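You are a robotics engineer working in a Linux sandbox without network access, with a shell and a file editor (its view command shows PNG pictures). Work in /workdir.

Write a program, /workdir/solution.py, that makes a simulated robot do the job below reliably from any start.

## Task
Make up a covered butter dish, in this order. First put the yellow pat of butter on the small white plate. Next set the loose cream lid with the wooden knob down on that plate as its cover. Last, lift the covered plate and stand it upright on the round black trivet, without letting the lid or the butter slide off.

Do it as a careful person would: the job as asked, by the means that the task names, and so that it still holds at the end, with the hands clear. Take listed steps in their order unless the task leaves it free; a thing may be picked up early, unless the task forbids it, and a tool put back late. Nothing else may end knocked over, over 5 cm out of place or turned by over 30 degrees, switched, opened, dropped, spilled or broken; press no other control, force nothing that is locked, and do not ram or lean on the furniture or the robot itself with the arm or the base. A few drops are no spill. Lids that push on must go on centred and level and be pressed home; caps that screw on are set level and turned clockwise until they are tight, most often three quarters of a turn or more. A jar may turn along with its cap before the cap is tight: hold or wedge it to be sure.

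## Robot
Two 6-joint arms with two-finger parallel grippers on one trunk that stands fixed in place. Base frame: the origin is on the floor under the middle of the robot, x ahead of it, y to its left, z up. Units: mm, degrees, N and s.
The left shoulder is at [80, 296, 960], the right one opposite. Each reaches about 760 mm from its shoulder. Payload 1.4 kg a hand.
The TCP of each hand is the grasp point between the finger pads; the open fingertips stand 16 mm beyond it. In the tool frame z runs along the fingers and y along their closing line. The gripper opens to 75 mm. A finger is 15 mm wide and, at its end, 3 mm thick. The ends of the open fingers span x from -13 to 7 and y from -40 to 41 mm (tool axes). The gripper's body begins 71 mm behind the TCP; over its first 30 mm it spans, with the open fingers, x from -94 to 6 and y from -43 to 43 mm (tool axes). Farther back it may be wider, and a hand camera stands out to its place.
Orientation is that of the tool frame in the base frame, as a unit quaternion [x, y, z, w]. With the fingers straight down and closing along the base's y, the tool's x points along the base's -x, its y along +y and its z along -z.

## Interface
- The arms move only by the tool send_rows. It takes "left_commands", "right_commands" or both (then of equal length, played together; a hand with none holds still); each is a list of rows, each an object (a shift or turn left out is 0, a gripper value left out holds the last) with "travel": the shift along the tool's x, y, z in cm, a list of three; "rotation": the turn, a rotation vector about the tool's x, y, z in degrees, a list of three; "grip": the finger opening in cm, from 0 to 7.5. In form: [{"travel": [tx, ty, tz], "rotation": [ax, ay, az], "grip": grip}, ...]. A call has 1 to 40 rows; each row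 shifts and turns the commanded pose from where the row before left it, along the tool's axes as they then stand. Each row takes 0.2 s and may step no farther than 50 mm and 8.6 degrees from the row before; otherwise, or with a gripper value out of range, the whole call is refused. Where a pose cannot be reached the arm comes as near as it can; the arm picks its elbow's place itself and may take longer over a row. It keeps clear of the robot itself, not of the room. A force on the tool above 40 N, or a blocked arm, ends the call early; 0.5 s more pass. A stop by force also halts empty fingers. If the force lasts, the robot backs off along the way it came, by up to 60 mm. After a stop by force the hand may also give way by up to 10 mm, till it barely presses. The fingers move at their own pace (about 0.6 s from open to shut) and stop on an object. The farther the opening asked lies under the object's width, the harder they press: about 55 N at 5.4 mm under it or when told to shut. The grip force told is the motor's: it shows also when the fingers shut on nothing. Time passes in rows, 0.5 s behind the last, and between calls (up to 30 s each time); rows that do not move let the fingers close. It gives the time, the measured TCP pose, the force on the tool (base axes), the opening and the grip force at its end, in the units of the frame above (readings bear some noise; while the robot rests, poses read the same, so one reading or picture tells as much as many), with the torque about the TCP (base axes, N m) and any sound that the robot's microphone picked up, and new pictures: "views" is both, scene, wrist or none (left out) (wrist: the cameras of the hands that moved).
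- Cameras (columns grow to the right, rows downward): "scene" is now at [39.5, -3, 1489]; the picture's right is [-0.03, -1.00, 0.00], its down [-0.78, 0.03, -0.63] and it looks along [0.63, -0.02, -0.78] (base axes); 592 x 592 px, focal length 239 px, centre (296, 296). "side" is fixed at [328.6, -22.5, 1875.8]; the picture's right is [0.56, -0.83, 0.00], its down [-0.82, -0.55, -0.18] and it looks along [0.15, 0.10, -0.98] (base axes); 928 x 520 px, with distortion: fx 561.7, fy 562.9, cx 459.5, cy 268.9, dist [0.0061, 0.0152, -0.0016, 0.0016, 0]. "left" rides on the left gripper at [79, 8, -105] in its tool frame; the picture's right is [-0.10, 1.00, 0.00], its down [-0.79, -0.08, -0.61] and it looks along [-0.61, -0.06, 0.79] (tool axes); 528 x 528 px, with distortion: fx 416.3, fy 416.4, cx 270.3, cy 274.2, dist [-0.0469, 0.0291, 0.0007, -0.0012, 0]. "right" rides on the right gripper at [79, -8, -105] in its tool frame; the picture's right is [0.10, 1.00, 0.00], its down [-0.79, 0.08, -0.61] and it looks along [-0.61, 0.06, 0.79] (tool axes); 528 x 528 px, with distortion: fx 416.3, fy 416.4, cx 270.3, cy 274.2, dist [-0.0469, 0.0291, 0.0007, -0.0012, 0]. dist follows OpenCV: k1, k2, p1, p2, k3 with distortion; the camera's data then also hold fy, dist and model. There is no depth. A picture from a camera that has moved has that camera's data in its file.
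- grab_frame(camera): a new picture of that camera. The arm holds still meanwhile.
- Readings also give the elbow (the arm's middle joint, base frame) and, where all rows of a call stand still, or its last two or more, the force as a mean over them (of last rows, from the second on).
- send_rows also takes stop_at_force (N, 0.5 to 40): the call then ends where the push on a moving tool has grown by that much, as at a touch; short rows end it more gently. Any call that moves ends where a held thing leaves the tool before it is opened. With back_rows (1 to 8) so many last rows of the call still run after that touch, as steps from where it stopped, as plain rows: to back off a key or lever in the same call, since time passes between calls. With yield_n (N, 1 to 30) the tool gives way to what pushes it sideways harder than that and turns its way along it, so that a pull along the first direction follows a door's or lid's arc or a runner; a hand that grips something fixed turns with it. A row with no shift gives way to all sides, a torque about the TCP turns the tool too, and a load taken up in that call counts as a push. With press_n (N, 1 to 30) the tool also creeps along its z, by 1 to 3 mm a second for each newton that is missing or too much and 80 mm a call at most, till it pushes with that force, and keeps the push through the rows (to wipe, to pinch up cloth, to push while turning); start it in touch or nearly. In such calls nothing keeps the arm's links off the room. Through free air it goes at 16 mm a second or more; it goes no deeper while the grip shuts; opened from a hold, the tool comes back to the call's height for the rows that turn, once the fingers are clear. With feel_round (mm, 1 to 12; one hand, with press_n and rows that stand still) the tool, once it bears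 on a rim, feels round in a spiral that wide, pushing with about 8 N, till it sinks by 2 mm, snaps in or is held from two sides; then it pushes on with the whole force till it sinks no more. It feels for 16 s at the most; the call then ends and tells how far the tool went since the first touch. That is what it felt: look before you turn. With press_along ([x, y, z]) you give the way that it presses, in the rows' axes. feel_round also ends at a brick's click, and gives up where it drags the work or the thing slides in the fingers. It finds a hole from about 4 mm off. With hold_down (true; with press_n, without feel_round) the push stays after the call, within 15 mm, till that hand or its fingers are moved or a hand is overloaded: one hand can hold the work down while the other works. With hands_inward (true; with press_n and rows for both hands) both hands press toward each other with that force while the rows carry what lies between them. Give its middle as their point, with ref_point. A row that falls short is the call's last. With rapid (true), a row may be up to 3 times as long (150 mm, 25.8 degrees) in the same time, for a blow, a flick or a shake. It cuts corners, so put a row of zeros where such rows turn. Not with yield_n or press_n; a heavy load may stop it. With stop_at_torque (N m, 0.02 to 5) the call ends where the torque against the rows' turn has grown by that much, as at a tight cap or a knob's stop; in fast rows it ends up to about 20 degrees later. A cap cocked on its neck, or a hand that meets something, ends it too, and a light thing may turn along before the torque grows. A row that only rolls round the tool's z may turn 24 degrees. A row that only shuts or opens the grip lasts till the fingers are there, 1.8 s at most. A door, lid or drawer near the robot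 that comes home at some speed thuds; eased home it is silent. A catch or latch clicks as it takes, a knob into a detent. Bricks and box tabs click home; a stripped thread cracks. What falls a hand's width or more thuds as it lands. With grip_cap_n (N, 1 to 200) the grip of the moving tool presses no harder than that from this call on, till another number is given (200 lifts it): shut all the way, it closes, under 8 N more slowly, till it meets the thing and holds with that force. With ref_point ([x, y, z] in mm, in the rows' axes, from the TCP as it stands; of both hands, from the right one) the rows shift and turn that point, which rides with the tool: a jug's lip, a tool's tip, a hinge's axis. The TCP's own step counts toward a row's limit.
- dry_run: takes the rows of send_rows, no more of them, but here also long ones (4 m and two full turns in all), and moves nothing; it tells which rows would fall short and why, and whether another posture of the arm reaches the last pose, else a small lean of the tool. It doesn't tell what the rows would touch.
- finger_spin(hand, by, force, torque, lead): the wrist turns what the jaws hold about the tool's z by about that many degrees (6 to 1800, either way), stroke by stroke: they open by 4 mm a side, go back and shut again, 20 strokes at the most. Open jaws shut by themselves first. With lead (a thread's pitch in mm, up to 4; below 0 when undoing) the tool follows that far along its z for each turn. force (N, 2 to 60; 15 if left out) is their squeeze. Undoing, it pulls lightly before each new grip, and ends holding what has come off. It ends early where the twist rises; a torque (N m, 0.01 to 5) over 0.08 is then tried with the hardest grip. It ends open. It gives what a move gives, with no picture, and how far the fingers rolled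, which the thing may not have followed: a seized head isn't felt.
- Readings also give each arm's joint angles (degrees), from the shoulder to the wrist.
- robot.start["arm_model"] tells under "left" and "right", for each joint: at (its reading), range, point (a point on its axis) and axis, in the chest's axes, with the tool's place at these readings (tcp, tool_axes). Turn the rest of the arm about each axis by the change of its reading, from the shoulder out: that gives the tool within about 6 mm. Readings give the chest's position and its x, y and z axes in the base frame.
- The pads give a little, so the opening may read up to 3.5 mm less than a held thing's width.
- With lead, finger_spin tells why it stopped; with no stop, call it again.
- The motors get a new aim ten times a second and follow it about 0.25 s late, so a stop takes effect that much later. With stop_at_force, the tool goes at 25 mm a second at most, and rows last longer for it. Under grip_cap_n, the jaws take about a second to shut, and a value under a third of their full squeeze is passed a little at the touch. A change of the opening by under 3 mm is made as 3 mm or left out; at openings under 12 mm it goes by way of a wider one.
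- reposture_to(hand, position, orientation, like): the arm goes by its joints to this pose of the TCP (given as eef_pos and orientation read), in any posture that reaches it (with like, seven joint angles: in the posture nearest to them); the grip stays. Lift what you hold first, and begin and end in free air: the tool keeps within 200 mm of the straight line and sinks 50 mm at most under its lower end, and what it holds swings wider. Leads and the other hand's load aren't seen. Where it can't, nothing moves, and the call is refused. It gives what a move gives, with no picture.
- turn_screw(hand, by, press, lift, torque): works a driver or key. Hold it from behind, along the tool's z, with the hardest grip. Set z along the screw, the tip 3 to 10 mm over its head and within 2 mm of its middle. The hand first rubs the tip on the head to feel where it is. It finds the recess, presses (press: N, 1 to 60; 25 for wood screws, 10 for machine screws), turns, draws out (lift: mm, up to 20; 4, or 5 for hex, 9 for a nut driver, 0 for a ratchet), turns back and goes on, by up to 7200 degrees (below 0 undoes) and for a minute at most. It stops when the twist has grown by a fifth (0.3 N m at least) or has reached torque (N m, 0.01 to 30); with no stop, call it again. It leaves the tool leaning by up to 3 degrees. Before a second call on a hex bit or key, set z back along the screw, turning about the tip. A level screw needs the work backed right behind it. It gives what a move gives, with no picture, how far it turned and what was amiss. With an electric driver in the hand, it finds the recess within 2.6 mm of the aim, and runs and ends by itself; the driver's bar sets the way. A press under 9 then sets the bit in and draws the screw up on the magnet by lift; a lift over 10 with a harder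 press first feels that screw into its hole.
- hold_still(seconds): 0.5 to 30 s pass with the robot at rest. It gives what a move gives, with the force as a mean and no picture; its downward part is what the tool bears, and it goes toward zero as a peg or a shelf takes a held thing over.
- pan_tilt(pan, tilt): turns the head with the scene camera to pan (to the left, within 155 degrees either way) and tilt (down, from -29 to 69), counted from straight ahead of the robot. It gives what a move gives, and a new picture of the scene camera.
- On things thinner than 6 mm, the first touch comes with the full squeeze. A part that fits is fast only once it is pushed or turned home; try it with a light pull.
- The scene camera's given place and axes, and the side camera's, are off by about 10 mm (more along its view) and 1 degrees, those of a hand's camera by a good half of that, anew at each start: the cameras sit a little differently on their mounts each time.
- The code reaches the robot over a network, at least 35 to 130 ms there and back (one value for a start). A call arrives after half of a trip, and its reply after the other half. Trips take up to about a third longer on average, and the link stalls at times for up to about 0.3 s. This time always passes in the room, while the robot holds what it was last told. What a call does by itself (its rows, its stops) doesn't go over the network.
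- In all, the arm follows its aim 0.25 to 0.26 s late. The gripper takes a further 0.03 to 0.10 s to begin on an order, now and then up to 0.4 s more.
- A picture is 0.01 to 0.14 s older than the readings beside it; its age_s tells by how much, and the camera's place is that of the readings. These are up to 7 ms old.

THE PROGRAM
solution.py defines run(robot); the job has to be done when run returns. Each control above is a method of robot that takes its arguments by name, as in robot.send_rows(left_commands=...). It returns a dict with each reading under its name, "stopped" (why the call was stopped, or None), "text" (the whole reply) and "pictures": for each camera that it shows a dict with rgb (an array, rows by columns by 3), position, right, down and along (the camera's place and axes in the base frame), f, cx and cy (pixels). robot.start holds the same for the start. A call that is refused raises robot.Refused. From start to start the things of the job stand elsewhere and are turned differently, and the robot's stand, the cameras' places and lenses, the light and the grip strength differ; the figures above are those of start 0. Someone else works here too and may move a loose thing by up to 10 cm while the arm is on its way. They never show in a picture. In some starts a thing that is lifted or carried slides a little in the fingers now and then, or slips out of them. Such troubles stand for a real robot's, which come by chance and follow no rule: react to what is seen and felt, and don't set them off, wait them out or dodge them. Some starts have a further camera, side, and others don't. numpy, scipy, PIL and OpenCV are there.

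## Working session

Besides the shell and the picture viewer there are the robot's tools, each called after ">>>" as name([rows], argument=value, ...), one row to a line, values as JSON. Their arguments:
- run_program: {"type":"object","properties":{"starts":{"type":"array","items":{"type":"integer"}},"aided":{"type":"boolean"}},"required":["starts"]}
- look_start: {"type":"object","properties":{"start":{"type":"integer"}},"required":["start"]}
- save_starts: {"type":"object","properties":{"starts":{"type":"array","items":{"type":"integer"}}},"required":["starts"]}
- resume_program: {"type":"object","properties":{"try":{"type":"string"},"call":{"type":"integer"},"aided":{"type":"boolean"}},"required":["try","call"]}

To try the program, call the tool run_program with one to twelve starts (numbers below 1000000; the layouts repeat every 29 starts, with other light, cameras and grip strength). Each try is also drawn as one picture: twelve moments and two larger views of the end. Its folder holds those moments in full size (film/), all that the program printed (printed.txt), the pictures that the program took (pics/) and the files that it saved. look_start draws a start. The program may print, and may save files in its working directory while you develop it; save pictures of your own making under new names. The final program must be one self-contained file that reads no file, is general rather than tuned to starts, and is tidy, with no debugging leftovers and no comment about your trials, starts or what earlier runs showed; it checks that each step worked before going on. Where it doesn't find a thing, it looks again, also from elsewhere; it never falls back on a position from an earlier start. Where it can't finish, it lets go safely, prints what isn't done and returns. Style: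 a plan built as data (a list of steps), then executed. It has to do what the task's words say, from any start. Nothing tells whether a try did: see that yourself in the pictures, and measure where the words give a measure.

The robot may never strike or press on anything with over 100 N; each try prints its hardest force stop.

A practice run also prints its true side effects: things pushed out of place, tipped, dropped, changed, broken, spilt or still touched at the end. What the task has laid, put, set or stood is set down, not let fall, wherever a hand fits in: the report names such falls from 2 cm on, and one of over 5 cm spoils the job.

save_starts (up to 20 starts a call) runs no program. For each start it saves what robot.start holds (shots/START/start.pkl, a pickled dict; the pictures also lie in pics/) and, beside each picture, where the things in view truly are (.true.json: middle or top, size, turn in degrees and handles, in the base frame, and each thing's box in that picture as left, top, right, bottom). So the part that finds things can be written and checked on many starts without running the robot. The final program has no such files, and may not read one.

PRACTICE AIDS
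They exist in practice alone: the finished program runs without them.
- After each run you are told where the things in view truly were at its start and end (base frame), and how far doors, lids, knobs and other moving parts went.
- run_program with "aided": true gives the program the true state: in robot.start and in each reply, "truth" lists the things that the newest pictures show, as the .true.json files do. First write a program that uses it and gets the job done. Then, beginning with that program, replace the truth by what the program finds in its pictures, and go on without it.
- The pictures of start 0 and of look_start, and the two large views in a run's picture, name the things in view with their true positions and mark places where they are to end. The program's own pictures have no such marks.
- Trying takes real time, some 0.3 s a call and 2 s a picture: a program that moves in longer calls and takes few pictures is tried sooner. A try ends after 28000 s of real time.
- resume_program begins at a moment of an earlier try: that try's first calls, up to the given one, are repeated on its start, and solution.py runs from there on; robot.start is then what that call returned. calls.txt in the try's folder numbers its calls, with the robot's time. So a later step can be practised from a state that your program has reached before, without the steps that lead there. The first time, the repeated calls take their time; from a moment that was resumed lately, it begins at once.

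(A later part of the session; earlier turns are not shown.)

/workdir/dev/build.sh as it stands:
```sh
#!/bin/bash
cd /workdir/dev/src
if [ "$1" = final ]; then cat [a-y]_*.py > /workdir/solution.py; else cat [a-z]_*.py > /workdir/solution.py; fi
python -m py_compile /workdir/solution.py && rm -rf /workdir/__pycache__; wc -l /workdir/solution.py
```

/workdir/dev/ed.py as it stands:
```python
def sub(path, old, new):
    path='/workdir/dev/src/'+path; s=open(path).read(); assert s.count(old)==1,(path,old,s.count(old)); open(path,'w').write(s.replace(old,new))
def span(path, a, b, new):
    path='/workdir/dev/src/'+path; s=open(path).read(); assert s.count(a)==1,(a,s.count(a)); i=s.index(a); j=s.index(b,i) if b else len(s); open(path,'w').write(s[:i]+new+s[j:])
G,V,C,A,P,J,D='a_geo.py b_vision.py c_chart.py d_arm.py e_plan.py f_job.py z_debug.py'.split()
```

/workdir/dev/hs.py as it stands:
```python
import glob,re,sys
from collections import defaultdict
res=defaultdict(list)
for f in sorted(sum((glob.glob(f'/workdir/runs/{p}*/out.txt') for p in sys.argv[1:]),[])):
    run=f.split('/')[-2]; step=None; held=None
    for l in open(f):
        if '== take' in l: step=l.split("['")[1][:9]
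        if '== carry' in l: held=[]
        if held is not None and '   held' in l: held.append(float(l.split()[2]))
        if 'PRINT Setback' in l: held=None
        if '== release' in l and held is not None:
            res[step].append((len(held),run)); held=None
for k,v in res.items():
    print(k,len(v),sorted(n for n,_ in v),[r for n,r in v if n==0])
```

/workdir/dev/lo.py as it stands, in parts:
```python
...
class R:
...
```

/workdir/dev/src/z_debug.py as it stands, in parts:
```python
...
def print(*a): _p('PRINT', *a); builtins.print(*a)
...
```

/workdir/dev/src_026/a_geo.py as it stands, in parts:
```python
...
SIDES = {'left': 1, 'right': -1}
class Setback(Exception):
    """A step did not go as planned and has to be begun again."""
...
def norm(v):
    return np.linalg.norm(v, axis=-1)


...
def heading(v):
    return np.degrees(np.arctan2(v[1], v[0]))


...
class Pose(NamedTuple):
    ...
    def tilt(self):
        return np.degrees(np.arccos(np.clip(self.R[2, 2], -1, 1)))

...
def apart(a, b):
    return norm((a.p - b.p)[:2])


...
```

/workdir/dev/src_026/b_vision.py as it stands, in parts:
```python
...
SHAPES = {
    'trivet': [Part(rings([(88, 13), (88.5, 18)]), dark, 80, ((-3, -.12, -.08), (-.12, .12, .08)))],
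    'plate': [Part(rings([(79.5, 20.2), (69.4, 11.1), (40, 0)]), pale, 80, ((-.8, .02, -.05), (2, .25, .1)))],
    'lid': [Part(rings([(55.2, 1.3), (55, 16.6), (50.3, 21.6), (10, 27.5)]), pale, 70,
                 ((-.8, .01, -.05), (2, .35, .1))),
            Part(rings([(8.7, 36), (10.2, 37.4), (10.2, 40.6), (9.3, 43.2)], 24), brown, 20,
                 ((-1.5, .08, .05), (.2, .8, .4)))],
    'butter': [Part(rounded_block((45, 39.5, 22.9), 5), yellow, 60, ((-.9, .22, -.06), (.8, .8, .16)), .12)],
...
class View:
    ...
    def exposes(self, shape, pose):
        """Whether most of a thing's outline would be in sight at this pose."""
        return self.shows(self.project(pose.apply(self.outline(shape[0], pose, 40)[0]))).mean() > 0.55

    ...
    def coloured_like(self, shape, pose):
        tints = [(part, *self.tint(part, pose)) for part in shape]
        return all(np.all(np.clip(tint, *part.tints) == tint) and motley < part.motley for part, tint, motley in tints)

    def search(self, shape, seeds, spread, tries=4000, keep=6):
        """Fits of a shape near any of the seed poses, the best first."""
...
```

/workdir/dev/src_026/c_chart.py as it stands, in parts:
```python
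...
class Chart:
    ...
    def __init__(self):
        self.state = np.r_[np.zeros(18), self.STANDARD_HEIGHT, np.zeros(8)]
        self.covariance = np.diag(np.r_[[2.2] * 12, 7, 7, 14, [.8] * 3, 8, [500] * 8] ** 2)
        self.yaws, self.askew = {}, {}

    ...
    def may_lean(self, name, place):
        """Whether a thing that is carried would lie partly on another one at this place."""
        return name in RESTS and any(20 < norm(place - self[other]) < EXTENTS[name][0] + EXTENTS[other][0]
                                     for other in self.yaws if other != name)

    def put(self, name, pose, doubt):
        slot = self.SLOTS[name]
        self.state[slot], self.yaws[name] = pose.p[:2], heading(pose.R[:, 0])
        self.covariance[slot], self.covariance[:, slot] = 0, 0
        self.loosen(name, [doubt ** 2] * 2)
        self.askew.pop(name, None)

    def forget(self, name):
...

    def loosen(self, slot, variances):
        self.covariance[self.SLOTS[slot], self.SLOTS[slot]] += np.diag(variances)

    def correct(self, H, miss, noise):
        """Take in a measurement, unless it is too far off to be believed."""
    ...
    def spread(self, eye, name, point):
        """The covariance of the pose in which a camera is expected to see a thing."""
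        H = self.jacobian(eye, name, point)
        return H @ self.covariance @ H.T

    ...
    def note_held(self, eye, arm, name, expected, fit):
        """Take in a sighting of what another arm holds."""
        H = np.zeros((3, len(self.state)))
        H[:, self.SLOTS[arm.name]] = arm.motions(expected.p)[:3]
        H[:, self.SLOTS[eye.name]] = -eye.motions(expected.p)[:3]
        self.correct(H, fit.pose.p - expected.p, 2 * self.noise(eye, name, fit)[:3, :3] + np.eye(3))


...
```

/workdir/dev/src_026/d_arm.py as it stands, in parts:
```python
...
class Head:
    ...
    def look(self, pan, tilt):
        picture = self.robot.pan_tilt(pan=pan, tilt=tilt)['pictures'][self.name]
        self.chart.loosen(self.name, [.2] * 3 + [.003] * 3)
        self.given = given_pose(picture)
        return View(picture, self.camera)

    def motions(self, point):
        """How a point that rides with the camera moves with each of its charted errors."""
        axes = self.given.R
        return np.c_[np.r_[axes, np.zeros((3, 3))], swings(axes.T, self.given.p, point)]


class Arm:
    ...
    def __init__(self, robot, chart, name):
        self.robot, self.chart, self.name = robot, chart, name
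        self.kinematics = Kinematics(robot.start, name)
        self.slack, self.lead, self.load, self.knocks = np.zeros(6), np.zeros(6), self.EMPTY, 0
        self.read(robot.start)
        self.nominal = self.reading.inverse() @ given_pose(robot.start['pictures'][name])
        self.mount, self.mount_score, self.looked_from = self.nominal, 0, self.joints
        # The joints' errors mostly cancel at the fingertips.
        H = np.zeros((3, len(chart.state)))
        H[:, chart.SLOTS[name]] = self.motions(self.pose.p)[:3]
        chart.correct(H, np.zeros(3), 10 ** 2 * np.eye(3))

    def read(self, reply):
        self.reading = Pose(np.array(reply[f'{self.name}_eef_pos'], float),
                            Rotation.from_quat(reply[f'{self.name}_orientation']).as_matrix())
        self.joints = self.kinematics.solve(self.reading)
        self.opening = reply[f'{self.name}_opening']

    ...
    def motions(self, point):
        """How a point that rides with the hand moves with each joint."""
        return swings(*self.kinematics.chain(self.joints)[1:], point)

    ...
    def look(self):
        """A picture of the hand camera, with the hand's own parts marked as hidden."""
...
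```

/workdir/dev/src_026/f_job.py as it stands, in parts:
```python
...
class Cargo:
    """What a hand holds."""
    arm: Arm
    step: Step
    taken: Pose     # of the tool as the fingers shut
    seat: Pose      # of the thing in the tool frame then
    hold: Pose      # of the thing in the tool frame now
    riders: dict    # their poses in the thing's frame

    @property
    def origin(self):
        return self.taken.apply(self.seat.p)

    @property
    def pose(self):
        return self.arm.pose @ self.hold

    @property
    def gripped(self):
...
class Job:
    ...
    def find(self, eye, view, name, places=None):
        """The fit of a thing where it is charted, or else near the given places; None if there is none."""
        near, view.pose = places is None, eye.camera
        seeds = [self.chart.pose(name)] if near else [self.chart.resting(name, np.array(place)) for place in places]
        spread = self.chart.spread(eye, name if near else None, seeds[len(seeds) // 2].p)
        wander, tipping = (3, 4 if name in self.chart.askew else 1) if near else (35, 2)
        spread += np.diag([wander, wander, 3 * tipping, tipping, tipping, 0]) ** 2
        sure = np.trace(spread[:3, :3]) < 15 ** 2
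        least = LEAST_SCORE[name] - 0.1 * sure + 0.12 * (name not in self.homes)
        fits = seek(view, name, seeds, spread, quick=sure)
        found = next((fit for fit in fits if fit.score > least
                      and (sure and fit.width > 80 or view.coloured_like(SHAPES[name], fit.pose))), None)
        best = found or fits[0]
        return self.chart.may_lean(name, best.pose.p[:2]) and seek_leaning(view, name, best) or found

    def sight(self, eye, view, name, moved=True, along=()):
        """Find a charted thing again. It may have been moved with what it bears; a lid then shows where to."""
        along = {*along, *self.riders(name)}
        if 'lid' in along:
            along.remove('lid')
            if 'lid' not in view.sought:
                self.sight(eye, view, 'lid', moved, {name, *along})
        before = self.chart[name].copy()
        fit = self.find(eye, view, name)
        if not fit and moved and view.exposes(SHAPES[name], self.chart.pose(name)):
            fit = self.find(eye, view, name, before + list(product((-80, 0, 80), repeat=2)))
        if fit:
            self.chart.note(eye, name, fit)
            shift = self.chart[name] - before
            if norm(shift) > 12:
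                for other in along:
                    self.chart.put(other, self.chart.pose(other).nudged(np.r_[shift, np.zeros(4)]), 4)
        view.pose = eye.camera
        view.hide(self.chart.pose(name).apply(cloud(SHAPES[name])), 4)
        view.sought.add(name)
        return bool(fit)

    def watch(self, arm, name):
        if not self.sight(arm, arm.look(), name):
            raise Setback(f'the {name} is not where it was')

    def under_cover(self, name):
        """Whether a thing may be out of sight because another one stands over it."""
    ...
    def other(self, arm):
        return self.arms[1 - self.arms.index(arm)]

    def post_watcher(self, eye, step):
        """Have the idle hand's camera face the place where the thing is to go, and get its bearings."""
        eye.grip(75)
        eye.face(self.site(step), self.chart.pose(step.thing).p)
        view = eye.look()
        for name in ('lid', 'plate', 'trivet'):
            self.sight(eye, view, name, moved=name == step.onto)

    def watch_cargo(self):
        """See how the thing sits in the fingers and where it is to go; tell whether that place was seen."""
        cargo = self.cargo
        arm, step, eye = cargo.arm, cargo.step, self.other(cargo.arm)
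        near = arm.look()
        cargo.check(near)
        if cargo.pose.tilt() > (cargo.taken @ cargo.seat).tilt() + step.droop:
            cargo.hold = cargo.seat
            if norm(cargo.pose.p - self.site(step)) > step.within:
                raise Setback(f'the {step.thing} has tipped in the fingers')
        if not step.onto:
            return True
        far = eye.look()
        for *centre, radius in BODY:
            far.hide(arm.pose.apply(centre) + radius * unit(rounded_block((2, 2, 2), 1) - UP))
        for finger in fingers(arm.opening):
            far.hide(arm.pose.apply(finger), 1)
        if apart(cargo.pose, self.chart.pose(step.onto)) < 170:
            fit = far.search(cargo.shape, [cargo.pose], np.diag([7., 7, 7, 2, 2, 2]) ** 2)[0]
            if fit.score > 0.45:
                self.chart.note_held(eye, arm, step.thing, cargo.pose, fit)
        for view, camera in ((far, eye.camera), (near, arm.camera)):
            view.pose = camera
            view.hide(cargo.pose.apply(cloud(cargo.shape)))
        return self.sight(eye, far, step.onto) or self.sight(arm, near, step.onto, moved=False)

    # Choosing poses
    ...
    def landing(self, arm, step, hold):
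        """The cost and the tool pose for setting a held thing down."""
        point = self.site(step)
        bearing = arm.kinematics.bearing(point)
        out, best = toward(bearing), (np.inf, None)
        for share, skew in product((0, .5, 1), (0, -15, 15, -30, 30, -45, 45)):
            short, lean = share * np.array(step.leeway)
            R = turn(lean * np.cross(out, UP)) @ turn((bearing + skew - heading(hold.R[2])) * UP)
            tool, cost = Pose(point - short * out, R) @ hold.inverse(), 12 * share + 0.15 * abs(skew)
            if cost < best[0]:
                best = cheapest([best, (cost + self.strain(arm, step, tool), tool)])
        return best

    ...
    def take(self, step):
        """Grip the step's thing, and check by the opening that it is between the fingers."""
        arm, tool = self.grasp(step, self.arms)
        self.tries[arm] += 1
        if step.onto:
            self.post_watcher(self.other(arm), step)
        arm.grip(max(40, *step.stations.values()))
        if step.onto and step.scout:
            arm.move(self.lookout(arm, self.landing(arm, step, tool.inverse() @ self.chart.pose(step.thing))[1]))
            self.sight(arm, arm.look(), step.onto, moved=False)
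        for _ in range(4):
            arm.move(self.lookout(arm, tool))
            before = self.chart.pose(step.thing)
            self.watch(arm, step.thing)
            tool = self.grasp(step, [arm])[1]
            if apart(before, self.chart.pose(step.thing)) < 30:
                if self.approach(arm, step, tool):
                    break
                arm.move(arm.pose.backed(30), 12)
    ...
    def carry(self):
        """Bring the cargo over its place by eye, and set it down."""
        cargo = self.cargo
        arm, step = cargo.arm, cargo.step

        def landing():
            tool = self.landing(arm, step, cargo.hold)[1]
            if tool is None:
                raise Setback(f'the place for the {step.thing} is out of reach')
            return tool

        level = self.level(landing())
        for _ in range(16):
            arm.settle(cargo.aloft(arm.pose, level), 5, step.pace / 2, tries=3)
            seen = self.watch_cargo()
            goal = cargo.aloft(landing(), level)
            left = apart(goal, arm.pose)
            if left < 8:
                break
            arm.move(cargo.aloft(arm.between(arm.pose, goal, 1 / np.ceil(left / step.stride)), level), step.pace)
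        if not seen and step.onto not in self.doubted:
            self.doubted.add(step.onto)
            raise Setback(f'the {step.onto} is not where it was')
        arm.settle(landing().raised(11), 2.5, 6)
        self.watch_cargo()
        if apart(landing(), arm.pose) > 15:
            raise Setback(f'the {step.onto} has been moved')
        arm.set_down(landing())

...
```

```bash
cd /workdir/dev; cp -r src src_027; cat > p12.py <<'EOF'
from ed import *
sub(V,"((-.8, .02, -.05), (2, .25, .1))","((-.8, .02, -.08), (2, .25, .1))")
sub(V,"((-.8, .01, -.05), (2, .35, .1))","((-.8, .01, -.08), (2, .35, .12))")
sub(V,"((-1.5, .08, .05), (.2, .8, .4))","((-1.5, .05, .04), (.2, .8, .4))")
sub(C,"np.diag(np.r_[[2.2] * 12, 7, 7, 14, [.8] * 3, 8, [500] * 8] ** 2)","np.diag(np.r_[np.zeros(12), 7, 7, 14, [.8] * 3, 8, [500] * 8] ** 2)")
sub(C,'''        slot = self.SLOTS[name]
        self.state[slot], self.yaws[name] = pose.p[:2], heading(pose.R[:, 0])
        self.covariance[slot], self.covariance[:, slot] = 0, 0
        self.loosen(name, [doubt ** 2] * 2)
        self.askew.pop(name, None)
''','''        self.reset(name, pose.p[:2], doubt)
        self.yaws[name] = heading(pose.R[:, 0])
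        self.askew.pop(name, None)
''')
sub(C,'''    def loosen(self, slot, variances):
''','''    def reset(self, slot, values, doubt):
        rows = self.SLOTS[slot]
        self.state[rows], self.covariance[rows], self.covariance[:, rows] = values, 0, 0
        self.loosen(slot, [doubt ** 2] * len(values))

    def loosen(self, slot, variances):
''')
sub(A,'''        # The joints' errors mostly cancel at the fingertips.
        H = np.zeros((3, len(chart.state)))
        H[:, chart.SLOTS[name]] = self.motions(self.pose.p)[:3]
        chart.correct(H, np.zeros(3), 10 ** 2 * np.eye(3))
''','''        self.unlearn()

    def unlearn(self):
        """Know no more of the joints' errors than that they mostly cancel at the fingertips."""
        self.chart.reset(self.name, np.zeros(6), 2.2)
        H = np.zeros((3, len(self.chart.state)))
        H[:, self.chart.SLOTS[self.name]] = self.motions(self.pose.p)[:3]
        self.chart.correct(H, np.zeros(3), 10 ** 2 * np.eye(3))
''')
sub(J,'''    riders: dict    # their poses in the thing's frame
''','''    riders: dict    # their poses in the thing's frame
    watched = False  # whether the other hand's camera has seen the thing where this arm has it
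''')
sub(J,'''        found = next((fit for fit in fits if fit.score > least
                      and (sure and fit.width > 80 or view.coloured_like(SHAPES[name], fit.pose))), None)
''','''
        def credible(fit):
            plain = fit.width > 80 and (sure or near and fit.score > 0.7)
            return fit.score > least and (plain or view.coloured_like(SHAPES[name], fit.pose))

        found = next(filter(credible, fits), None)
''')
sub(J,'''    def sight(self, eye, view, name, moved=True, along=()):
''','''    def find_moved(self, eye, view, name):
        """The fit of a thing that has been shifted, if its charted place is plainly empty; otherwise None."""
        old = self.chart.pose(name)
        if np.trace(self.chart.spread(eye, name, old.p)[:3, :3]) > 18 ** 2 or not view.exposes(SHAPES[name], old):
            return None
        fit = self.find(eye, view, name, old.p[:2] + list(product((-80, 0, 80), repeat=2)))
        rests = fit and (fit.pose.tilt() < 5 or self.chart.may_lean(name, fit.pose.p[:2]))
        return fit if rests and apart(fit.pose, old) < 125 else None

    def sight(self, eye, view, name, moved=True, along=()):
''')
sub(J,'''        fit = self.find(eye, view, name)
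        if not fit and moved and view.exposes(SHAPES[name], self.chart.pose(name)):
            fit = self.find(eye, view, name, before + list(product((-80, 0, 80), repeat=2)))
''','''        fit = self.find(eye, view, name) or moved and self.find_moved(eye, view, name)
''')
sub(J,'''    def watch(self, arm, name):
        if not self.sight(arm, arm.look(), name):
''','''    def watch(self, arm, name):
        """See a thing from the hand. If it is not there, it has been moved or the arm's errors were misjudged."""
        if not self.sight(arm, arm.look(), name):
            arm.unlearn()
''')
sub(J,'''        for name in ('lid', 'plate', 'trivet'):
            self.sight(eye, view, name, moved=name == step.onto)
''','''        seen = [name for name in ('lid', 'plate', 'trivet') if self.sight(eye, view, name, moved=False)]
        if not seen:
            eye.unlearn()
        if step.onto not in seen:
            self.sight(eye, eye.look(), step.onto)
''')
sub(J,'''        if apart(cargo.pose, self.chart.pose(step.onto)) < 170:
''','''        distant = apart(cargo.pose, self.chart.pose(step.onto)) > 170
        if not distant:
''')
sub(J,'''                self.chart.note_held(eye, arm, step.thing, cargo.pose, fit)
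''','''                self.chart.note_held(eye, arm, step.thing, cargo.pose, fit)
                cargo.watched = True
''')
sub(J,'''        return self.sight(eye, far, step.onto) or self.sight(arm, near, step.onto, moved=False)
''','''        seen = (distant or cargo.watched) and self.sight(eye, far, step.onto)
        return seen or self.sight(arm, near, step.onto, moved=False)
''')
sub(J,'''        for share, skew in product((0, .5, 1), (0, -15, 15, -30, 30, -45, 45)):
''','''        for share, skew in product((0, .5, -.5, 1, -1), (0, -15, 15, -30, 30, -45, 45)):
''')
sub(J,"12 * share + 0.15 * abs(skew)","12 * abs(share) + 0.15 * abs(skew)")
sub(J,'''            self.sight(arm, arm.look(), step.onto, moved=False)
        for _ in range(4):''','''            self.watch(arm, step.onto)
        for _ in range(4):''')
sub(J,'''            tool = self.landing(arm, step, cargo.hold)[1]
            if tool is None:
                raise Setback(f'the place for the {step.thing} is out of reach')
            return tool
''','''            for hold in (cargo.hold, cargo.seat):
                tool = self.landing(arm, step, hold)[1]
                if tool is not None:
                    return tool
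            raise Setback(f'the place for the {step.thing} is out of reach')
''')
sub(J,'''            self.doubted.add(step.onto)
''','''            self.doubted.add(step.onto)
            self.other(arm).unlearn()
''')
EOF
python p12.py; sed -n 14,24p src/f_job.py; cat lo.py | head -30; python lo.py > lo1.txt; diff lo0.txt lo1.txt | head -40
```

```text
@dataclass
class Cargo:
    """What a hand holds."""
    arm: Arm
    step: Step
    taken: Pose     # of the tool as the fingers shut
    seat: Pose      # of the thing in the tool frame then
    hold: Pose      # of the thing in the tool frame now
    riders: dict    # their poses in the thing's frame
    watched = False  # whether the other hand's camera has seen the thing where this arm has it

from lib import *
class R:
    Refused=Exception
    def __init__(s,st): s.start=st
for n,st,T in shots():
    job=Job(R(st))
    for k in SHAPES: job.chart.put(k,true_pose(T,k),1)
    row=[]
    for step in PLAN:
        try: arm,tool=job.grasp(step,job.arms)
        except Setback: row.append('none'); continue
        land=job.landing(arm,step,tool.inverse()@job.chart.pose(step.thing))[1]
        s=f'{step.thing}/{arm.name[0]} lean {180-tool.tilt():.0f}'
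        for t in (tool,land):
            lo=job.lookout(arm,t); s+=f' [c{job.clearance(t,step):.0f} d{norm(lo.p-t.p):.0f} z{lo.p[2]-910:.0f} m{arm.margin(lo):.0f}]'
        row.append(s); job.chart.put(step.thing,job.chart.pose(step.onto),1)
    print(n,' | '.join(row))
```

```bash
cd /workdir/dev; cat toy.py; cat toys2.txt
```

```text
"""Toy stand-in for the robot: tests the program's logic offline. usage: toy.py layout event..."""
import sys,os,glob,pickle,builtins
import lib
from lib import *
COL={'trivet':[(50,50,52)],'plate':[(222,218,200)],'lid':[(205,195,165),(140,95,60)],'butter':[(225,200,120)]}
FR=np.array([.1,.45,.35,.25,.1,.15])
class Toy:
    class Refused(Exception): pass
    def __init__(s,st,T,events,seed=0):
        s.start=st; s.rng=np.random.default_rng(seed); s.ev=dict(events); s.n=0; s.notes=[]
        s.P={k:true_pose(T,k) for k in SHAPES}; s.K={h:Kinematics(st,h) for h in SIDES}
        s.read={h:readpose(st,h) for h in SIDES}; s.cmd=dict(s.read); s.open={h:75. for h in SIDES}
        s.err={h:s.rng.normal(size=6)*[.4,.5,.7,1.5,1.5,1.5] for h in SIDES}
        s.mount={h:s.read[h].inverse()@given_pose(st['pictures'][h]) for h in SIDES}
        s.head=given_pose(st['pictures']['scene']); s.pt=st['head pan, tilt']; s.held=None; s.lifts={}
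    def tool(s,h): return s.K[h].pose(s.K[h].solve(s.read[h])+s.err[h])
    def rest(s,k):
        p=s.P[k].p; z=910; on=lambda o,d: norm((p-s.P[o].p)[:2])<d
        if k=='plate' and on('trivet',70): z=928
        if k=='butter' and on('plate',60): z=s.P['plate'].p[2]+6
        if k=='lid' and on('plate',70): z=s.P['plate'].p[2]+13
        s.P[k]=upright([*p[:2],z],heading(s.P[k].R[:,0]))
        return p[2]-z
    def riders(s,k): return [o for o in ('butter','lid') if k=='plate' and apart(s.P[o],s.P[k])<60]
    def drop(s):
        h,hs=s.held; s.held=None; s.notes.append(f"{list(hs)[0]} fell {[s.rest(k) for k in hs][0]:.0f}")
    def shift(s,k,d):
        for o in [k]+s.riders(k): s.P[o]=Pose(s.P[o].p+[*d,0],s.P[o].R)
        for o in ('plate','butter','lid'): s.rest(o)
        s.notes.append(f'moved {k}')
    def reply(s,stopped=None,**pics):
        s.n+=1; r={'stopped':stopped,'pictures':pics,'time_s':s.n}
        for h in SIDES: r.update({h+'_eef_pos':s.read[h].p,h+'_orientation':Rotation.from_matrix(s.read[h].R).as_quat(),h+'_opening':s.open[h],h+'_ft_force':np.zeros(3),h+'_gripper_force':0})
        return r
    def send_rows(s,left_commands=None,right_commands=None,**o):
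        h='left' if left_commands else 'right'; rows=left_commands or right_commands
        if len(rows)>40 or any(norm(np.array(r.get('travel',[0])))>5 or norm(np.array(r.get('rotation',[0])))>8.6 or not 0<=r.get('grip',0)<=7.5 for r in rows): s.notes.append('REFUSED'); raise s.Refused('rows')
        for r in rows:
            s.cmd[h]=s.cmd[h]@Pose(10*np.array(r.get('travel',[0,0,0.])),turn(r.get('rotation',[0,0,0])))
            q=s.K[h].solve(s.cmd[h]); now=s.K[h].solve(s.read[h])
            if s.K[h].margin(q)<-12: s.notes.append('SHORT'); s.cmd[h]=s.read[h]; return s.reply('short')
            if s.held and s.held[0]==h and 'plate' in s.held[1]:
                t,ax,pv=s.K[h].chain(q); g=Arm.GIVE*np.sum(ax*np.cross(s.P['plate'].p-pv,-.00981*.4*UP),1)
                floor=928 if apart(s.P['plate'],s.P['trivet'])<70 else 910
                for f in np.linspace(1,0,11):
                    if (s.K[h].pose(q+f*g+s.err[h])@s.held[1]['plate']).p[2]>floor-1: break
                q=q+f*g
            s.read[h]=s.K[h].pose(np.clip(now,q-FR,q+FR)); t=s.tool(h)
            if s.held and s.held[0]==h:
                for k,v in s.held[1].items(): s.P[k]=t@v
                k=list(s.held[1])[0]; far=apart(s.P[k],s.org)
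                if s.ev.get('slip_'+k,1e9)<far: del s.ev['slip_'+k]; s.drop(); s.open[h]=0; s.cmd[h]=s.read[h]; return s.reply('left the tool')
                if s.ev.get('slide_'+k,1e9)<far:
                    del s.ev['slide_'+k]; d=Pose(np.array([0,0,7.]),turn([0,12,0]) if k!='plate' else turn([0,8,0])); s.held=h,{a:d@b for a,b in s.held[1].items()}; s.notes.append('slid')
            for k in SHAPES:
                if 'move_'+k in s.ev and norm(t.p-s.P[k].p)<s.ev['move_'+k][2] and not (s.held and k in s.held[1]): s.shift(k,s.ev.pop('move_'+k)[:2])
            if 'grip' in r:
                g=10*r['grip']
                if g>0 and s.held and s.held[0]==h: s.drop()
                s.open[h]=g
                if g==0:
                    pad=t.apply([0,0,5]); d={k:pad-s.P[k].p for k in SHAPES}
                    for k,miss,w in (('lid',norm(d['lid']-40*UP),20.5),('butter',norm(d['butter']-14*UP),38.),('plate',np.hypot(norm(d['plate'][:2])-77,d['plate'][2]-17),2.2)):
                        if miss<9: s.held=h,{o:t.inverse()@s.P[o] for o in [k]+s.riders(k)}; s.open[h]=w; s.org=s.P[k]; break
        return s.reply()
    def shot(s,name,cam,given,hand=None):
        pic=dict(s.start['pictures'][name]); v=View(pic,cam); im=np.full((*v.size[::-1],3),165,np.uint8)
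        def fill(pts,c):
            if ((pts-cam.p)@cam.R[:,2]).min()>5: cv2.fillConvexPoly(im,cv2.convexHull((16*v.project(pts)).round().astype(np.int32)),c,cv2.LINE_AA,4)
        for k in sorted(SHAPES,key=lambda k:s.P[k].p[2]+dict(trivet=0,plate=1,butter=2,lid=3)[k]):
            if k=='butter' and apart(s.P[k],s.P['lid'])<30 and s.P['lid'].p[2]-s.P[k].p[2]<12: continue
            if k==s.ev.get('gone') or not hand and k==s.ev.get('blind'): continue
            for part,c in zip(SHAPES[k],COL[k]): fill(s.P[k].apply(part.cloud),c)
        if hand:
            for f in fingers(s.open[hand]): fill(s.tool(hand).apply(f),(35,35,35))
        pic.update(rgb=np.clip(im+s.rng.normal(size=im.shape)*2,0,255).astype(np.uint8),position=given.p,right=given.R[:,0],down=given.R[:,1],along=given.R[:,2])
        return s.reply(**{name:pic})
    def grab_frame(s,camera): return s.shot(camera,s.tool(camera)@s.mount[camera],s.read[camera]@s.mount[camera],camera)
    def pan_tilt(s,pan,tilt):
        g=Pose(s.head.p,turn(pan*UP)@turn([0,tilt-s.pt[1],0])@turn(-s.pt[0]*UP)@s.head.R)
        return s.shot('scene',g@Pose(np.array([4,-5,8.]),turn([.5,-.6,.4])),g)
def play(n,events):
    st,T=[(st,T) for m,st,T in shots() if m==n][0]; toy=Toy(st,T,events)
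    d=f'/workdir/runs/toy_{n}'; os.makedirs(d,exist_ok=True); os.chdir(d)
    G={}; exec(compile(''.join(open(f).read() for f in sorted(glob.glob('/workdir/dev/src/*.py'))),'solution.py','exec'),G)
    G['Pose']; G['fit_mount']=lambda view,nominal,opening:(nominal,1); G['run'](toy); P=toy.P
    builtins.print(n,events,'calls',toy.n,toy.notes,'gaps',[round(apart(P[a],P[b])) for a,b in (('butter','plate'),('lid','plate'),('plate','trivet'))],'held',bool(toy.held))
if __name__=='__main__': play(sys.argv[1],eval('dict('+','.join(sys.argv[2:])+')'))
0 blind=\'lid\'
8 blind=\'butter\'
5 blind=\'trivet\'
19 blind=\'plate\'
3 gone=\'butter\'
14 move_butter=(70,60,200)
17 move_lid=(30,-90,200)
18 move_plate=(-20,90,200)
16 move_trivet=(90,30,300)
15 move_trivet=(-70,60,300)
```

```bash
cd /workdir/dev; python - <<'EOF'
s=open('toy.py').read()
s=s.replace("        s.n+=1; r={'stopped'","        for h in SIDES:\n            if s.ev.get('jolt_'+h,[-1])[0]==s.n: s.err[h][s.ev['jolt_'+h][1]]+=s.ev['jolt_'+h][2]; s.notes.append('jolt')\n        s.n+=1; r={'stopped'")
open('toy.py','w').write(s)
EOF
cat > toys3.txt <<'EOF'
2 jolt_left=(9,3,4)
4 jolt_left=(9,4,4)
7 jolt_left=(9,0,5)
8 jolt_right=(12,3,4)
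9 jolt_left=(9,3,-2)
10 jolt_left=(9,4,-2)
EOF
time (cat toys3.txt toys.txt | xargs -P2 -L1 python toy.py ) 2>&1 | tail -70
```

```text
The covered dish is on the trivet.
4 {'jolt_left': (9, 4, 4)} calls 133 ['jolt', 'butter fell -2', 'lid fell -5', 'plate fell -9'] gaps [1, 5, 8] held False
The covered dish is on the trivet.
2 {'jolt_left': (9, 3, 4)} calls 183 ['jolt', 'butter fell 4', 'butter fell -5', 'lid fell -5', 'plate fell -6'] gaps [2, 3, 5] held False
Setback: the plate is not where it was
The covered dish is on the trivet.
7 {'jolt_left': (9, 0, 5)} calls 174 ['jolt', 'butter fell -3', 'butter fell -1', 'lid fell -1', 'plate fell -7'] gaps [2, 3, 4] held False
The covered dish is on the trivet.
8 {'jolt_right': (12, 3, 4)} calls 139 ['jolt', 'butter fell 1', 'lid fell -5', 'plate fell -11'] gaps [9, 5, 6] held False
The covered dish is on the trivet.
9 {'jolt_left': (9, 3, -2)} calls 128 ['jolt', 'butter fell -2', 'lid fell -5', 'plate fell -10'] gaps [7, 4, 5] held False
Setback: the plate has been moved
The covered dish is on the trivet.
10 {'jolt_left': (9, 4, -2)} calls 192 ['jolt', 'butter fell -3', 'butter fell -1', 'lid fell -4', 'plate fell -5'] gaps [2, 5, 9] held False
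The covered dish is on the trivet.
1 {'move_butter': (60, -60, 200)} calls 138 ['moved butter', 'butter fell -2', 'lid fell -4', 'plate fell -10'] gaps [1, 3, 5] held False
Setback: the plate is not where it was
The covered dish is on the trivet.
2 {'move_plate': (50, 70, 200)} calls 185 ['moved plate', 'lid fell -5', 'butter fell -3', 'lid fell -4', 'plate fell -9'] gaps [3, 4, 4] held False
The covered dish is on the trivet.
3 {'move_lid': (-60, 60, 150)} calls 144 ['butter fell -3', 'moved lid', 'lid fell -0', 'plate fell -8'] gaps [2, 2, 5] held False
The covered dish is on the trivet.
4 {'move_trivet': (-40, 80, 250)} calls 141 ['butter fell -3', 'lid fell -4', 'moved trivet', 'plate fell -6'] gaps [2, 2, 4] held False
Setback: the right arm was stopped: left the tool
The covered dish is on the trivet.
6 {'slip_butter': 60} calls 164 ['butter fell 34', 'butter fell 1', 'lid fell -4', 'plate fell -10'] gaps [1, 2, 5] held False
Setback: the left arm was stopped: left the tool
The covered dish is on the trivet.
7 {'slip_lid': 90} calls 166 ['butter fell -2', 'lid fell 43', 'lid fell -4', 'plate fell -8'] gaps [1, 3, 6] held False
Setback: the right arm was stopped: left the tool
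The covered dish is on the trivet.
8 {'slip_plate': 120} calls 165 ['butter fell -2', 'lid fell -5', 'plate fell 35', 'plate fell -10'] gaps [1, 5, 6] held False
Setback: the right arm was stopped: left the tool
The covered dish is on the trivet.
9 {'slip_plate': 230} calls 130 ['butter fell -2', 'lid fell -7', 'plate fell 8'] gaps [2, 5, 3] held False
The covered dish is on the trivet.
11 {'slide_butter': 50, 'slide_lid': 50, 'slide_plate': 50} calls 131 ['slid', 'butter fell -2', 'slid', 'lid fell -6', 'slid', 'plate fell -14'] gaps [1, 4, 5] held False
Setback: the right arm was stopped: left the tool
The covered dish is on the trivet.
10 {'slip_lid': 150} calls 213 ['butter fell -2', 'lid fell 32', 'lid fell -4', 'lid fell -3', 'plate fell -7'] gaps [2, 3, 8] held False
The covered dish is on the trivet.
13 {'move_plate': (40, -50, 60)} calls 139 ['moved plate', 'butter fell -1', 'lid fell -4', 'plate fell -11'] gaps [1, 3, 7] held False
The covered dish is on the trivet.
12 {'move_trivet': (30, -70, 90)} calls 184 ['butter fell -2', 'lid fell -2', 'moved trivet', 'plate fell 8', 'plate fell -14'] gaps [1, 2, 4] held False
real	4m11.821s
user	7m48.321s
sys	0m6.110s
```

```bash
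cd /workdir/dev; python toy.py 2 'jolt_left=(9,3,4)'; grep -v ' move ' ../runs/toy_2/out.txt | sed -n 12,62p | cut -c1-170
```

```text
The covered dish is on the trivet.
2 {'jolt_left': (9, 3, 4)} calls 183 ['jolt', 'butter fell 4', 'butter fell -5', 'lid fell -5', 'plate fell -6'] gaps [2, 3, 5] held False
5   grasp right [ 498.8 -117.8  930.7] lean 45 skew -42 m67 clear 22 graze 0 cpu 0.3
6  grip (75,) 75.0 0 t 6
8    fit lid 1 0.93  [536.8 326.9 911.3] tilt 1.2 
8    note lid 0.93 [530.9 315.9 909.5]  inn [19.5 13.1 -0.2] 1.2  err [ 0.4 -0.6  0.4  1.1 -0.6  0.2]
8    fit plate 1 0.92  [460.7 140.2 909.3] tilt 0.2 
8    note plate 0.92 [462.1 142.8 909.9]  inn [-2.2 -1.  -0.2] 0.2  err [ 0.2 -0.7  0.5  0.9 -0.6  0.4]
8    fit trivet 1 0.95  [787.9  58.3 907.4] tilt 0.1 
8    note trivet 0.95 [786.2  55.7 910.5]  inn [ 2.2  1.4 -2.5] 0.1  err [ 0.2 -0.5  0.5  0.8 -0.9  0. ]
9  grip (70,) 70.0 0 t 9
11    fit plate 1 0.92  [465.8 121.9 901.1] tilt 2.5 
11    note plate 0.92 [462.6 140.  912.1]  inn [  3.1 -19.1  -9.4] 2.5  err [ 1.  -0.6  0.3 -2.  -0.6  0.3]
13    fit butter 6 0.92  [ 516.  -117.9  914.6] tilt 0.4 
13    note butter 0.92 [ 515.7 -118.3  912.3]  inn [1.4 1.1 2.5] 0.4  err [ 0.8 -0.6  0.4 -2.1 -1.2 -0.3]
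13   grasp right [ 510.3 -116.6  931.5] lean 45 skew -40 m64 clear 22 graze 0 cpu 0.3
16    fit butter 6 0.92  [ 516.7 -118.5  912.6] tilt 0.1 
16    note butter 0.92 [ 516.2 -118.3  912.1]  inn [ 1.  -0.2  0.3] 0.1  err [ 0.9 -0.6  0.4 -2.1 -1.1 -0.1]
19    fit butter 6 0.92  [ 516.9 -118.5  912.1] tilt 0.1 
19    note butter 0.92 [ 516.6 -118.3  912. ]  inn [ 0.7 -0.2 -0. ] 0.1  err [ 0.9 -0.5  0.4 -2.1 -1.1 -0.1]
22    fit butter 6 0.92  [ 517.4 -118.4  912.1] tilt 0.0 
22    note butter 0.92 [ 517.  -118.2  911.9]  inn [ 0.8 -0.1  0. ] 0.0  err [ 0.9 -0.5  0.4 -2.1 -1.1 -0.1]
23  grip (0, 3.5) 38.0 0 t 23
23 == carry []
25    fit butter 1 0.92  [ 518.4 -118.2  948.6] tilt 0.5 
26    fit plate 1 0.69  [477.6 155.  920.6] tilt 2.3 
26    note plate 0.69 [477.6 155.  920.6] ASKEW inn [14.7 14.7  8.8] 2.3  err [ 0.4 -0.7  0.4  0.8 -0.8  0.5]
26    hold [ 8.   0.3 17.3] up [-40.4  -0.1 -40.6] at [ 518.2 -118.1  948.6] tilt 0.5 (None)  True
28    fit butter 1 0.92  [521.8 -30.8 945.7] tilt 2.1 
29    fit plate 1 0.92  [483.5 154.6 919.2] tilt 4.0 
29    note plate 0.92 [483.5 154.6 919.2] ASKEW inn [ 5.9 -0.5 -1.4] 4.0  err [ 0.4 -0.7  0.4  0.8 -0.8  0.5]
29    hold [ 8.   0.3 17.4] up [-40.3  -0.1 -40.7] at [521.7 -30.9 945.7] tilt 2.0 (None)  True
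31    fit butter 1 0.92  [510.8  60.5 945.7] tilt 3.5 
32    fit butter 1 0.83  [524.9  76.  953.6] tilt 4.6 
32    held 0.83 inn [14.1 15.5  7.9] shift [0. 0. 0.]
32    fit plate 1 0.92  [483.8 154.3 919.1] tilt 4.1 
32    note plate 0.92 [483.8 154.3 919.1] ASKEW inn [ 0.3 -0.2 -0.1] 4.1  err [ 0.4 -0.7  0.4  0.8 -0.8  0.5]
32    hold [ 7.9  0.3 17.4] up [-40.3  -0.1 -40.7] at [510.8  60.5 945.7] tilt 3.5 (None)  True
34    fit butter 1 0.91  [482.1 153.  945.5] tilt 4.9 
35    fit butter 1 0.86  [494.6 169.3 955.6] tilt 6.9 
35    held 0.86 inn [12.5 16.3 10.1] shift [0. 0. 0.]
35    fit plate 1 0.89  [483.8 154.3 919.1] tilt 4.1 
35    note plate 0.89 [483.8 154.3 919.1] ASKEW inn [ 0.1 -0.   0. ] 4.1  err [ 0.4 -0.7  0.4  0.8 -0.8  0.5]
35    hold [ 7.9  0.3 17.5] up [-40.3  -0.  -40.7] at [482.1 153.  945.5] tilt 4.9 (None)  True
37    fit butter 1 0.91  [481.9 152.7 934. ] tilt 4.8 
38    fit butter 1 0.87  [494.9 169.5 944.4] tilt 6.9 
38    held 0.87 inn [13.  16.8 10.4] shift [0. 0. 0.]
38    fit plate 1 0.87  [483.8 154.3 919.2] tilt 4.1 
38    note plate 0.87 [483.8 154.3 919.2] ASKEW inn [-0.  0.  0.] 4.1  err [ 0.4 -0.7  0.4  0.8 -0.8  0.5]
38    hold [ 7.8  0.3 17.5] up [-40.3  -0.1 -40.7] at [481.9 152.7 934. ] tilt 4.8 (None)  True
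41 == release []
42  grip (54.0,) 54.0 0 t 42
45    fit butter 6 0.90  [478.4 148.7 917.6] tilt 0.4 
```

```bash
cd /workdir/dev; sed -i "s/if held is not None and '   held' in l:/if held is not None and '   held' in l and 'shift [0. 0. 0.]' not in l:/" hs.py; python hs.py 016 017 019 02 | cut -c1-260; grep -H '   held' /workdir/runs/0{16,17,19,2}*/out.txt | grep 'shift \[0. 0. 0.\]' | python -c "
import sys,re
import numpy as np
for l in sys.stdin:
    v=np.array(re.search(r'inn \[(.*?)\]',l).group(1).split(),float)
    if np.linalg.norm(v)>4: print(l.strip()[14:])
"
```

```text
put the b 63 [0, 2, 2, 3, 3, 3, 3, 3, 3, 3, 3, 3, 3, 3, 3, 3, 3, 3, 3, 3, 3, 3, 3, 3, 3, 3, 3, 3, 3, 3, 3, 3, 3, 3, 3, 3, 3, 3, 3, 3, 3, 3, 3, 3, 3, 3, 3, 3, 3, 3, 3, 3, 3, 3, 3, 3, 3, 4, 4, 4, 4, 4, 4] ['027_start110']
cover the 64 [0, 3, 3, 3, 3, 3, 3, 3, 3, 3, 3, 3, 3, 3, 3, 3, 3, 3, 3, 3, 3, 3, 3, 3, 3, 3, 3, 3, 3, 3, 3, 3, 3, 3, 3, 3, 3, 3, 3, 3, 3, 3, 3, 3, 3, 3, 3, 3, 3, 3, 3, 3, 3, 3, 3, 3, 3, 3, 3, 4, 4, 4, 4, 4] ['020_start12']
stand the 60 [3, 4, 4, 4, 4, 5, 5, 5, 5, 5, 5, 5, 5, 5, 5, 5, 5, 5, 5, 5, 5, 5, 5, 5, 5, 5, 5, 5, 5, 5, 5, 5, 5, 5, 5, 5, 5, 5, 5, 5, 5, 5, 5, 5, 5, 5, 5, 5, 5, 5, 5, 5, 5, 5, 5, 5, 5, 5, 5, 5] []
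set the l 9 [0, 0, 0, 0, 0, 0, 0, 0, 0] ['017_start38', '020_start13', '020_start3', '020_start8', '021_start8', '022_start7', '023_start10', '023_start16', '026_start12']
set the p 7 [0, 0, 0, 0, 0, 0, 0] ['021_start11', '021_start3', '022_start7', '023_start10', '023_start10', '023_start7', '026_start12']
021_start11/out.txt:400    held 0.69 inn [-10.2  14.2  -2.8] shift [0. 0. 0.]
```

```bash
cd /workdir/dev; cat > p13.py <<'EOF'
from ed import *
sub(C,'''"""Take in a sighting of what another arm holds."""''','''"""Take in a sighting of what another arm holds; false if the two arms disagree too much."""''')
sub(C,"        self.correct(H, fit.pose.p - expected.p, 2 *","        return self.correct(H, fit.pose.p - expected.p, 2 *")
sub(J,'''            if fit.score > 0.45:
                self.chart.note_held(eye, arm, step.thing, cargo.pose, fit)
''','''            if fit.score > 0.45 and self.chart.note_held(eye, arm, step.thing, cargo.pose, fit):
''')
span(J,"    taken: Pose     # of","\n    @property",'''    taken: Pose             # of the tool as the fingers shut
    seat: Pose              # of the thing in the tool frame then
    hold: Pose              # of the thing in the tool frame now
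    riders: dict            # their poses in the thing's frame
    watched: bool = False   # whether the other hand's camera has seen the thing where this arm has it
''')
EOF
python p13.py; sed -n 12,30p src/f_job.py; python toy.py 2 'jolt_left=(9,3,4)'; ./build.sh
```

```text
@dataclass
class Cargo:
    """What a hand holds."""
    arm: Arm
    step: Step
    taken: Pose             # of the tool as the fingers shut
    seat: Pose              # of the thing in the tool frame then
    hold: Pose              # of the thing in the tool frame now
    riders: dict            # their poses in the thing's frame
    watched: bool = False   # whether the other hand's camera has seen the thing where this arm has it

    @property
    def origin(self):
        return self.taken.apply(self.seat.p)

    @property
    def pose(self):
The covered dish is on the trivet.
2 {'jolt_left': (9, 3, 4)} calls 147 ['jolt', 'butter fell -1', 'lid fell -2', 'plate fell -2'] gaps [1, 3, 5] held False
1483 /workdir/solution.py
```

>>> run_program(starts=[110,101], aided=true)

```text
start 110: the program ran to its end; ended at 713 s after 461 calls; force stops 0; side effects: none; picture: runs/028_start110/film.png
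truly, at the start (base frame, mm): butter pat middle [618.0, -383.0, 921.0]; butter plate top [501.0, -178.0, 916.0], turned 22.0 degrees; lid middle [540.0, 19.0, 932.0], turned -90.0 degrees; side plate middle [501.0, -178.0, 920.0], turned 22.0 degrees; trivet top [836.0, -250.0, 928.0], turned -2.0 degrees; white pie dish middle [585.0, 269.0, 932.0], turned -90.0 degrees; cherry pie middle [585.0, 269.0, 939.0], turned -90.0 degrees; oven mode dial middle [374.0, -612.0, 817.0], turned to 0.0 degrees (shut 0.0, open 270.0); pastry strip middle [486.0, 596.0, 916.0]; pastry strip middle [533.0, 595.0, 916.0]; pastry strip middle [577.0, 599.0, 916.0]; pastry strip middle [626.0, 596.0, 916.0]; front left hob knob middle [538.0, -678.0, 924.0], turned to 0.0 degrees (shut 0.0, open 180.0)
truly, at the end (base frame, mm): butter pat middle [835.0, -244.0, 946.0]; butter plate top [831.0, -245.0, 934.0], turned 12.0 degrees; lid middle [827.0, -246.0, 965.0], turned -116.0 degrees; side plate middle [831.0, -245.0, 938.0], turned 12.0 degrees; trivet top [836.0, -250.0, 928.0], turned -2.0 degrees; oven mode dial middle [374.0, -612.0, 817.0], turned to 0.0 degrees (shut 0.0, open 270.0); pastry strip middle [486.0, 596.0, 916.0]; pastry strip middle [533.0, 595.0, 916.0]; front left hob knob middle [538.0, -678.0, 924.0], turned to 0.0 degrees (shut 0.0, open 180.0); pastry strip middle [577.0, 599.0, 916.0]; cherry pie middle [585.0, 269.0, 939.0], turned -90.0 degrees; white pie dish middle [585.0, 269.0, 932.0], turned -90.0 degrees; pastry strip middle [626.0, 596.0, 916.0]; back left hob knob middle [538.0, -768.0, 924.0], turned to 0.0 degrees (shut 0.0, open 180.0)
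truly, parts that move: oven mode dial turns from 0 (shut) to 270 (open) degrees: 0 at the start, 0 to 0 on the way, 0 at the end; front left hob knob turns from 0 (shut) to 180 (open) degrees: 0 at the start, 0 to 0 on the way, 0 at the end; back left hob knob turns from 0 (shut) to 180 (open) degrees: 0 at the start, 0 to 0 on the way, 0 at the end; baking unit top drawer slides from 0 (shut) to 420 (open) mm: 0 at the start, 0 to 0 on the way, 0 at the end
Setback: the right arm was stopped: stopped in row 6 (right hand): the held thing left the tool; the commanded pose is now the measured one
Setback: the plate is not where it was
Setback: the trivet is not where it was
Setback: the butter is not where it was
Setback: no arm can reach far enough to put the butter on the plate
The covered dish is on the trivet.

start 101: the program ran to its end; ended at 262 s after 184 calls; force stops 0; side effects: none; picture: runs/028_start101/film.png
truly, at the start (base frame, mm): butter pat middle [552.0, -94.0, 921.0]; butter plate top [566.0, 205.0, 916.0], turned -174.0 degrees; lid middle [576.0, 370.0, 932.0], turned -90.0 degrees; side plate middle [566.0, 205.0, 920.0], turned -174.0 degrees; trivet top [788.0, 185.0, 928.0], turned 66.0 degrees; oven mode dial middle [474.0, -312.0, 817.0], turned to 0.0 degrees (shut 0.0, open 270.0); front left hob knob middle [638.0, -378.0, 924.0], turned to 0.0 degrees (shut 0.0, open 180.0); back left hob knob middle [638.0, -468.0, 924.0], turned to 0.0 degrees (shut 0.0, open 180.0); back right hob knob middle [638.0, -558.0, 924.0], turned to 0.0 degrees (shut 0.0, open 180.0); baking unit top drawer middle [731.0, 290.0, 744.0], slid to 0.0 (shut 0.0, open 420.0); oven temperature dial middle [474.0, -652.0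, 817.0], turned to 0.0 degrees (shut 0.0, open 260.0); cherry pie middle [621.0, 620.0, 939.0], turned -90.0 degrees; trivet middle [788.0, 185.0, 919.0], turned 66.0 degrees; oven door middle [503.0, -482.0, 530.0], turned to -0.0 degrees (shut 0.0, open 88.0); front right hob knob middle [638.0, -648.0, 924.0], turned to 0.0 degrees (shut 0.0, open 180.0)
truly, at the end (base frame, mm): butter pat middle [787.0, 183.0, 945.0]; butter plate top [779.0, 182.0, 934.0], turned -172.0 degrees; lid middle [774.0, 184.0, 963.0], turned -105.0 degrees; side plate middle [779.0, 182.0, 938.0], turned -172.0 degrees; trivet top [788.0, 185.0, 928.0], turned 66.0 degrees; oven mode dial middle [474.0, -312.0, 817.0], turned to 0.0 degrees (shut 0.0, open 270.0); oven temperature dial middle [474.0, -652.0, 817.0], turned to 0.0 degrees (shut 0.0, open 260.0); back left hob knob middle [638.0, -468.0, 924.0], turned to 0.0 degrees (shut 0.0, open 180.0); front left hob knob middle [638.0, -378.0, 924.0], turned to 0.0 degrees (shut 0.0, open 180.0); back right hob knob middle [638.0, -558.0, 924.0], turned to 0.0 degrees (shut 0.0, open 180.0); cherry pie middle [621.0, 620.0, 939.0], turned -90.0 degrees; white pie dish middle [621.0, 620.0, 932.0], turned -90.0 degrees
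truly, parts that move: oven mode dial turns from 0 (shut) to 270 (open) degrees: 0 at the start, 0 to 0 on the way, 0 at the end; front left hob knob turns from 0 (shut) to 180 (open) degrees: 0 at the start, 0 to 0 on the way, 0 at the end; back left hob knob turns from 0 (shut) to 180 (open) degrees: 0 at the start, 0 to 0 on the way, 0 at the end; back right hob knob turns from 0 (shut) to 180 (open) degrees: 0 at the start, 0 to 0 on the way, 0 at the end; baking unit top drawer slides from 0 (shut) to 420 (open) mm: 0 at the start, 0 to 0 on the way, 0 at the end; oven temperature dial turns from 0 (shut) to 260 (open) degrees: 0 at the start, 0 to 0 on the way, 0 at the end; oven door turns from 0 (shut) to 88 (open) degrees: -0 at the start, -0 to -0 on the way, -0 at the end; front right hob knob turns from 0 (shut) to 180 (open) degrees: 0 at the start, 0 to 0 on the way, 0 at the end
Setback: the trivet is not where it was
The covered dish is on the trivet.
```

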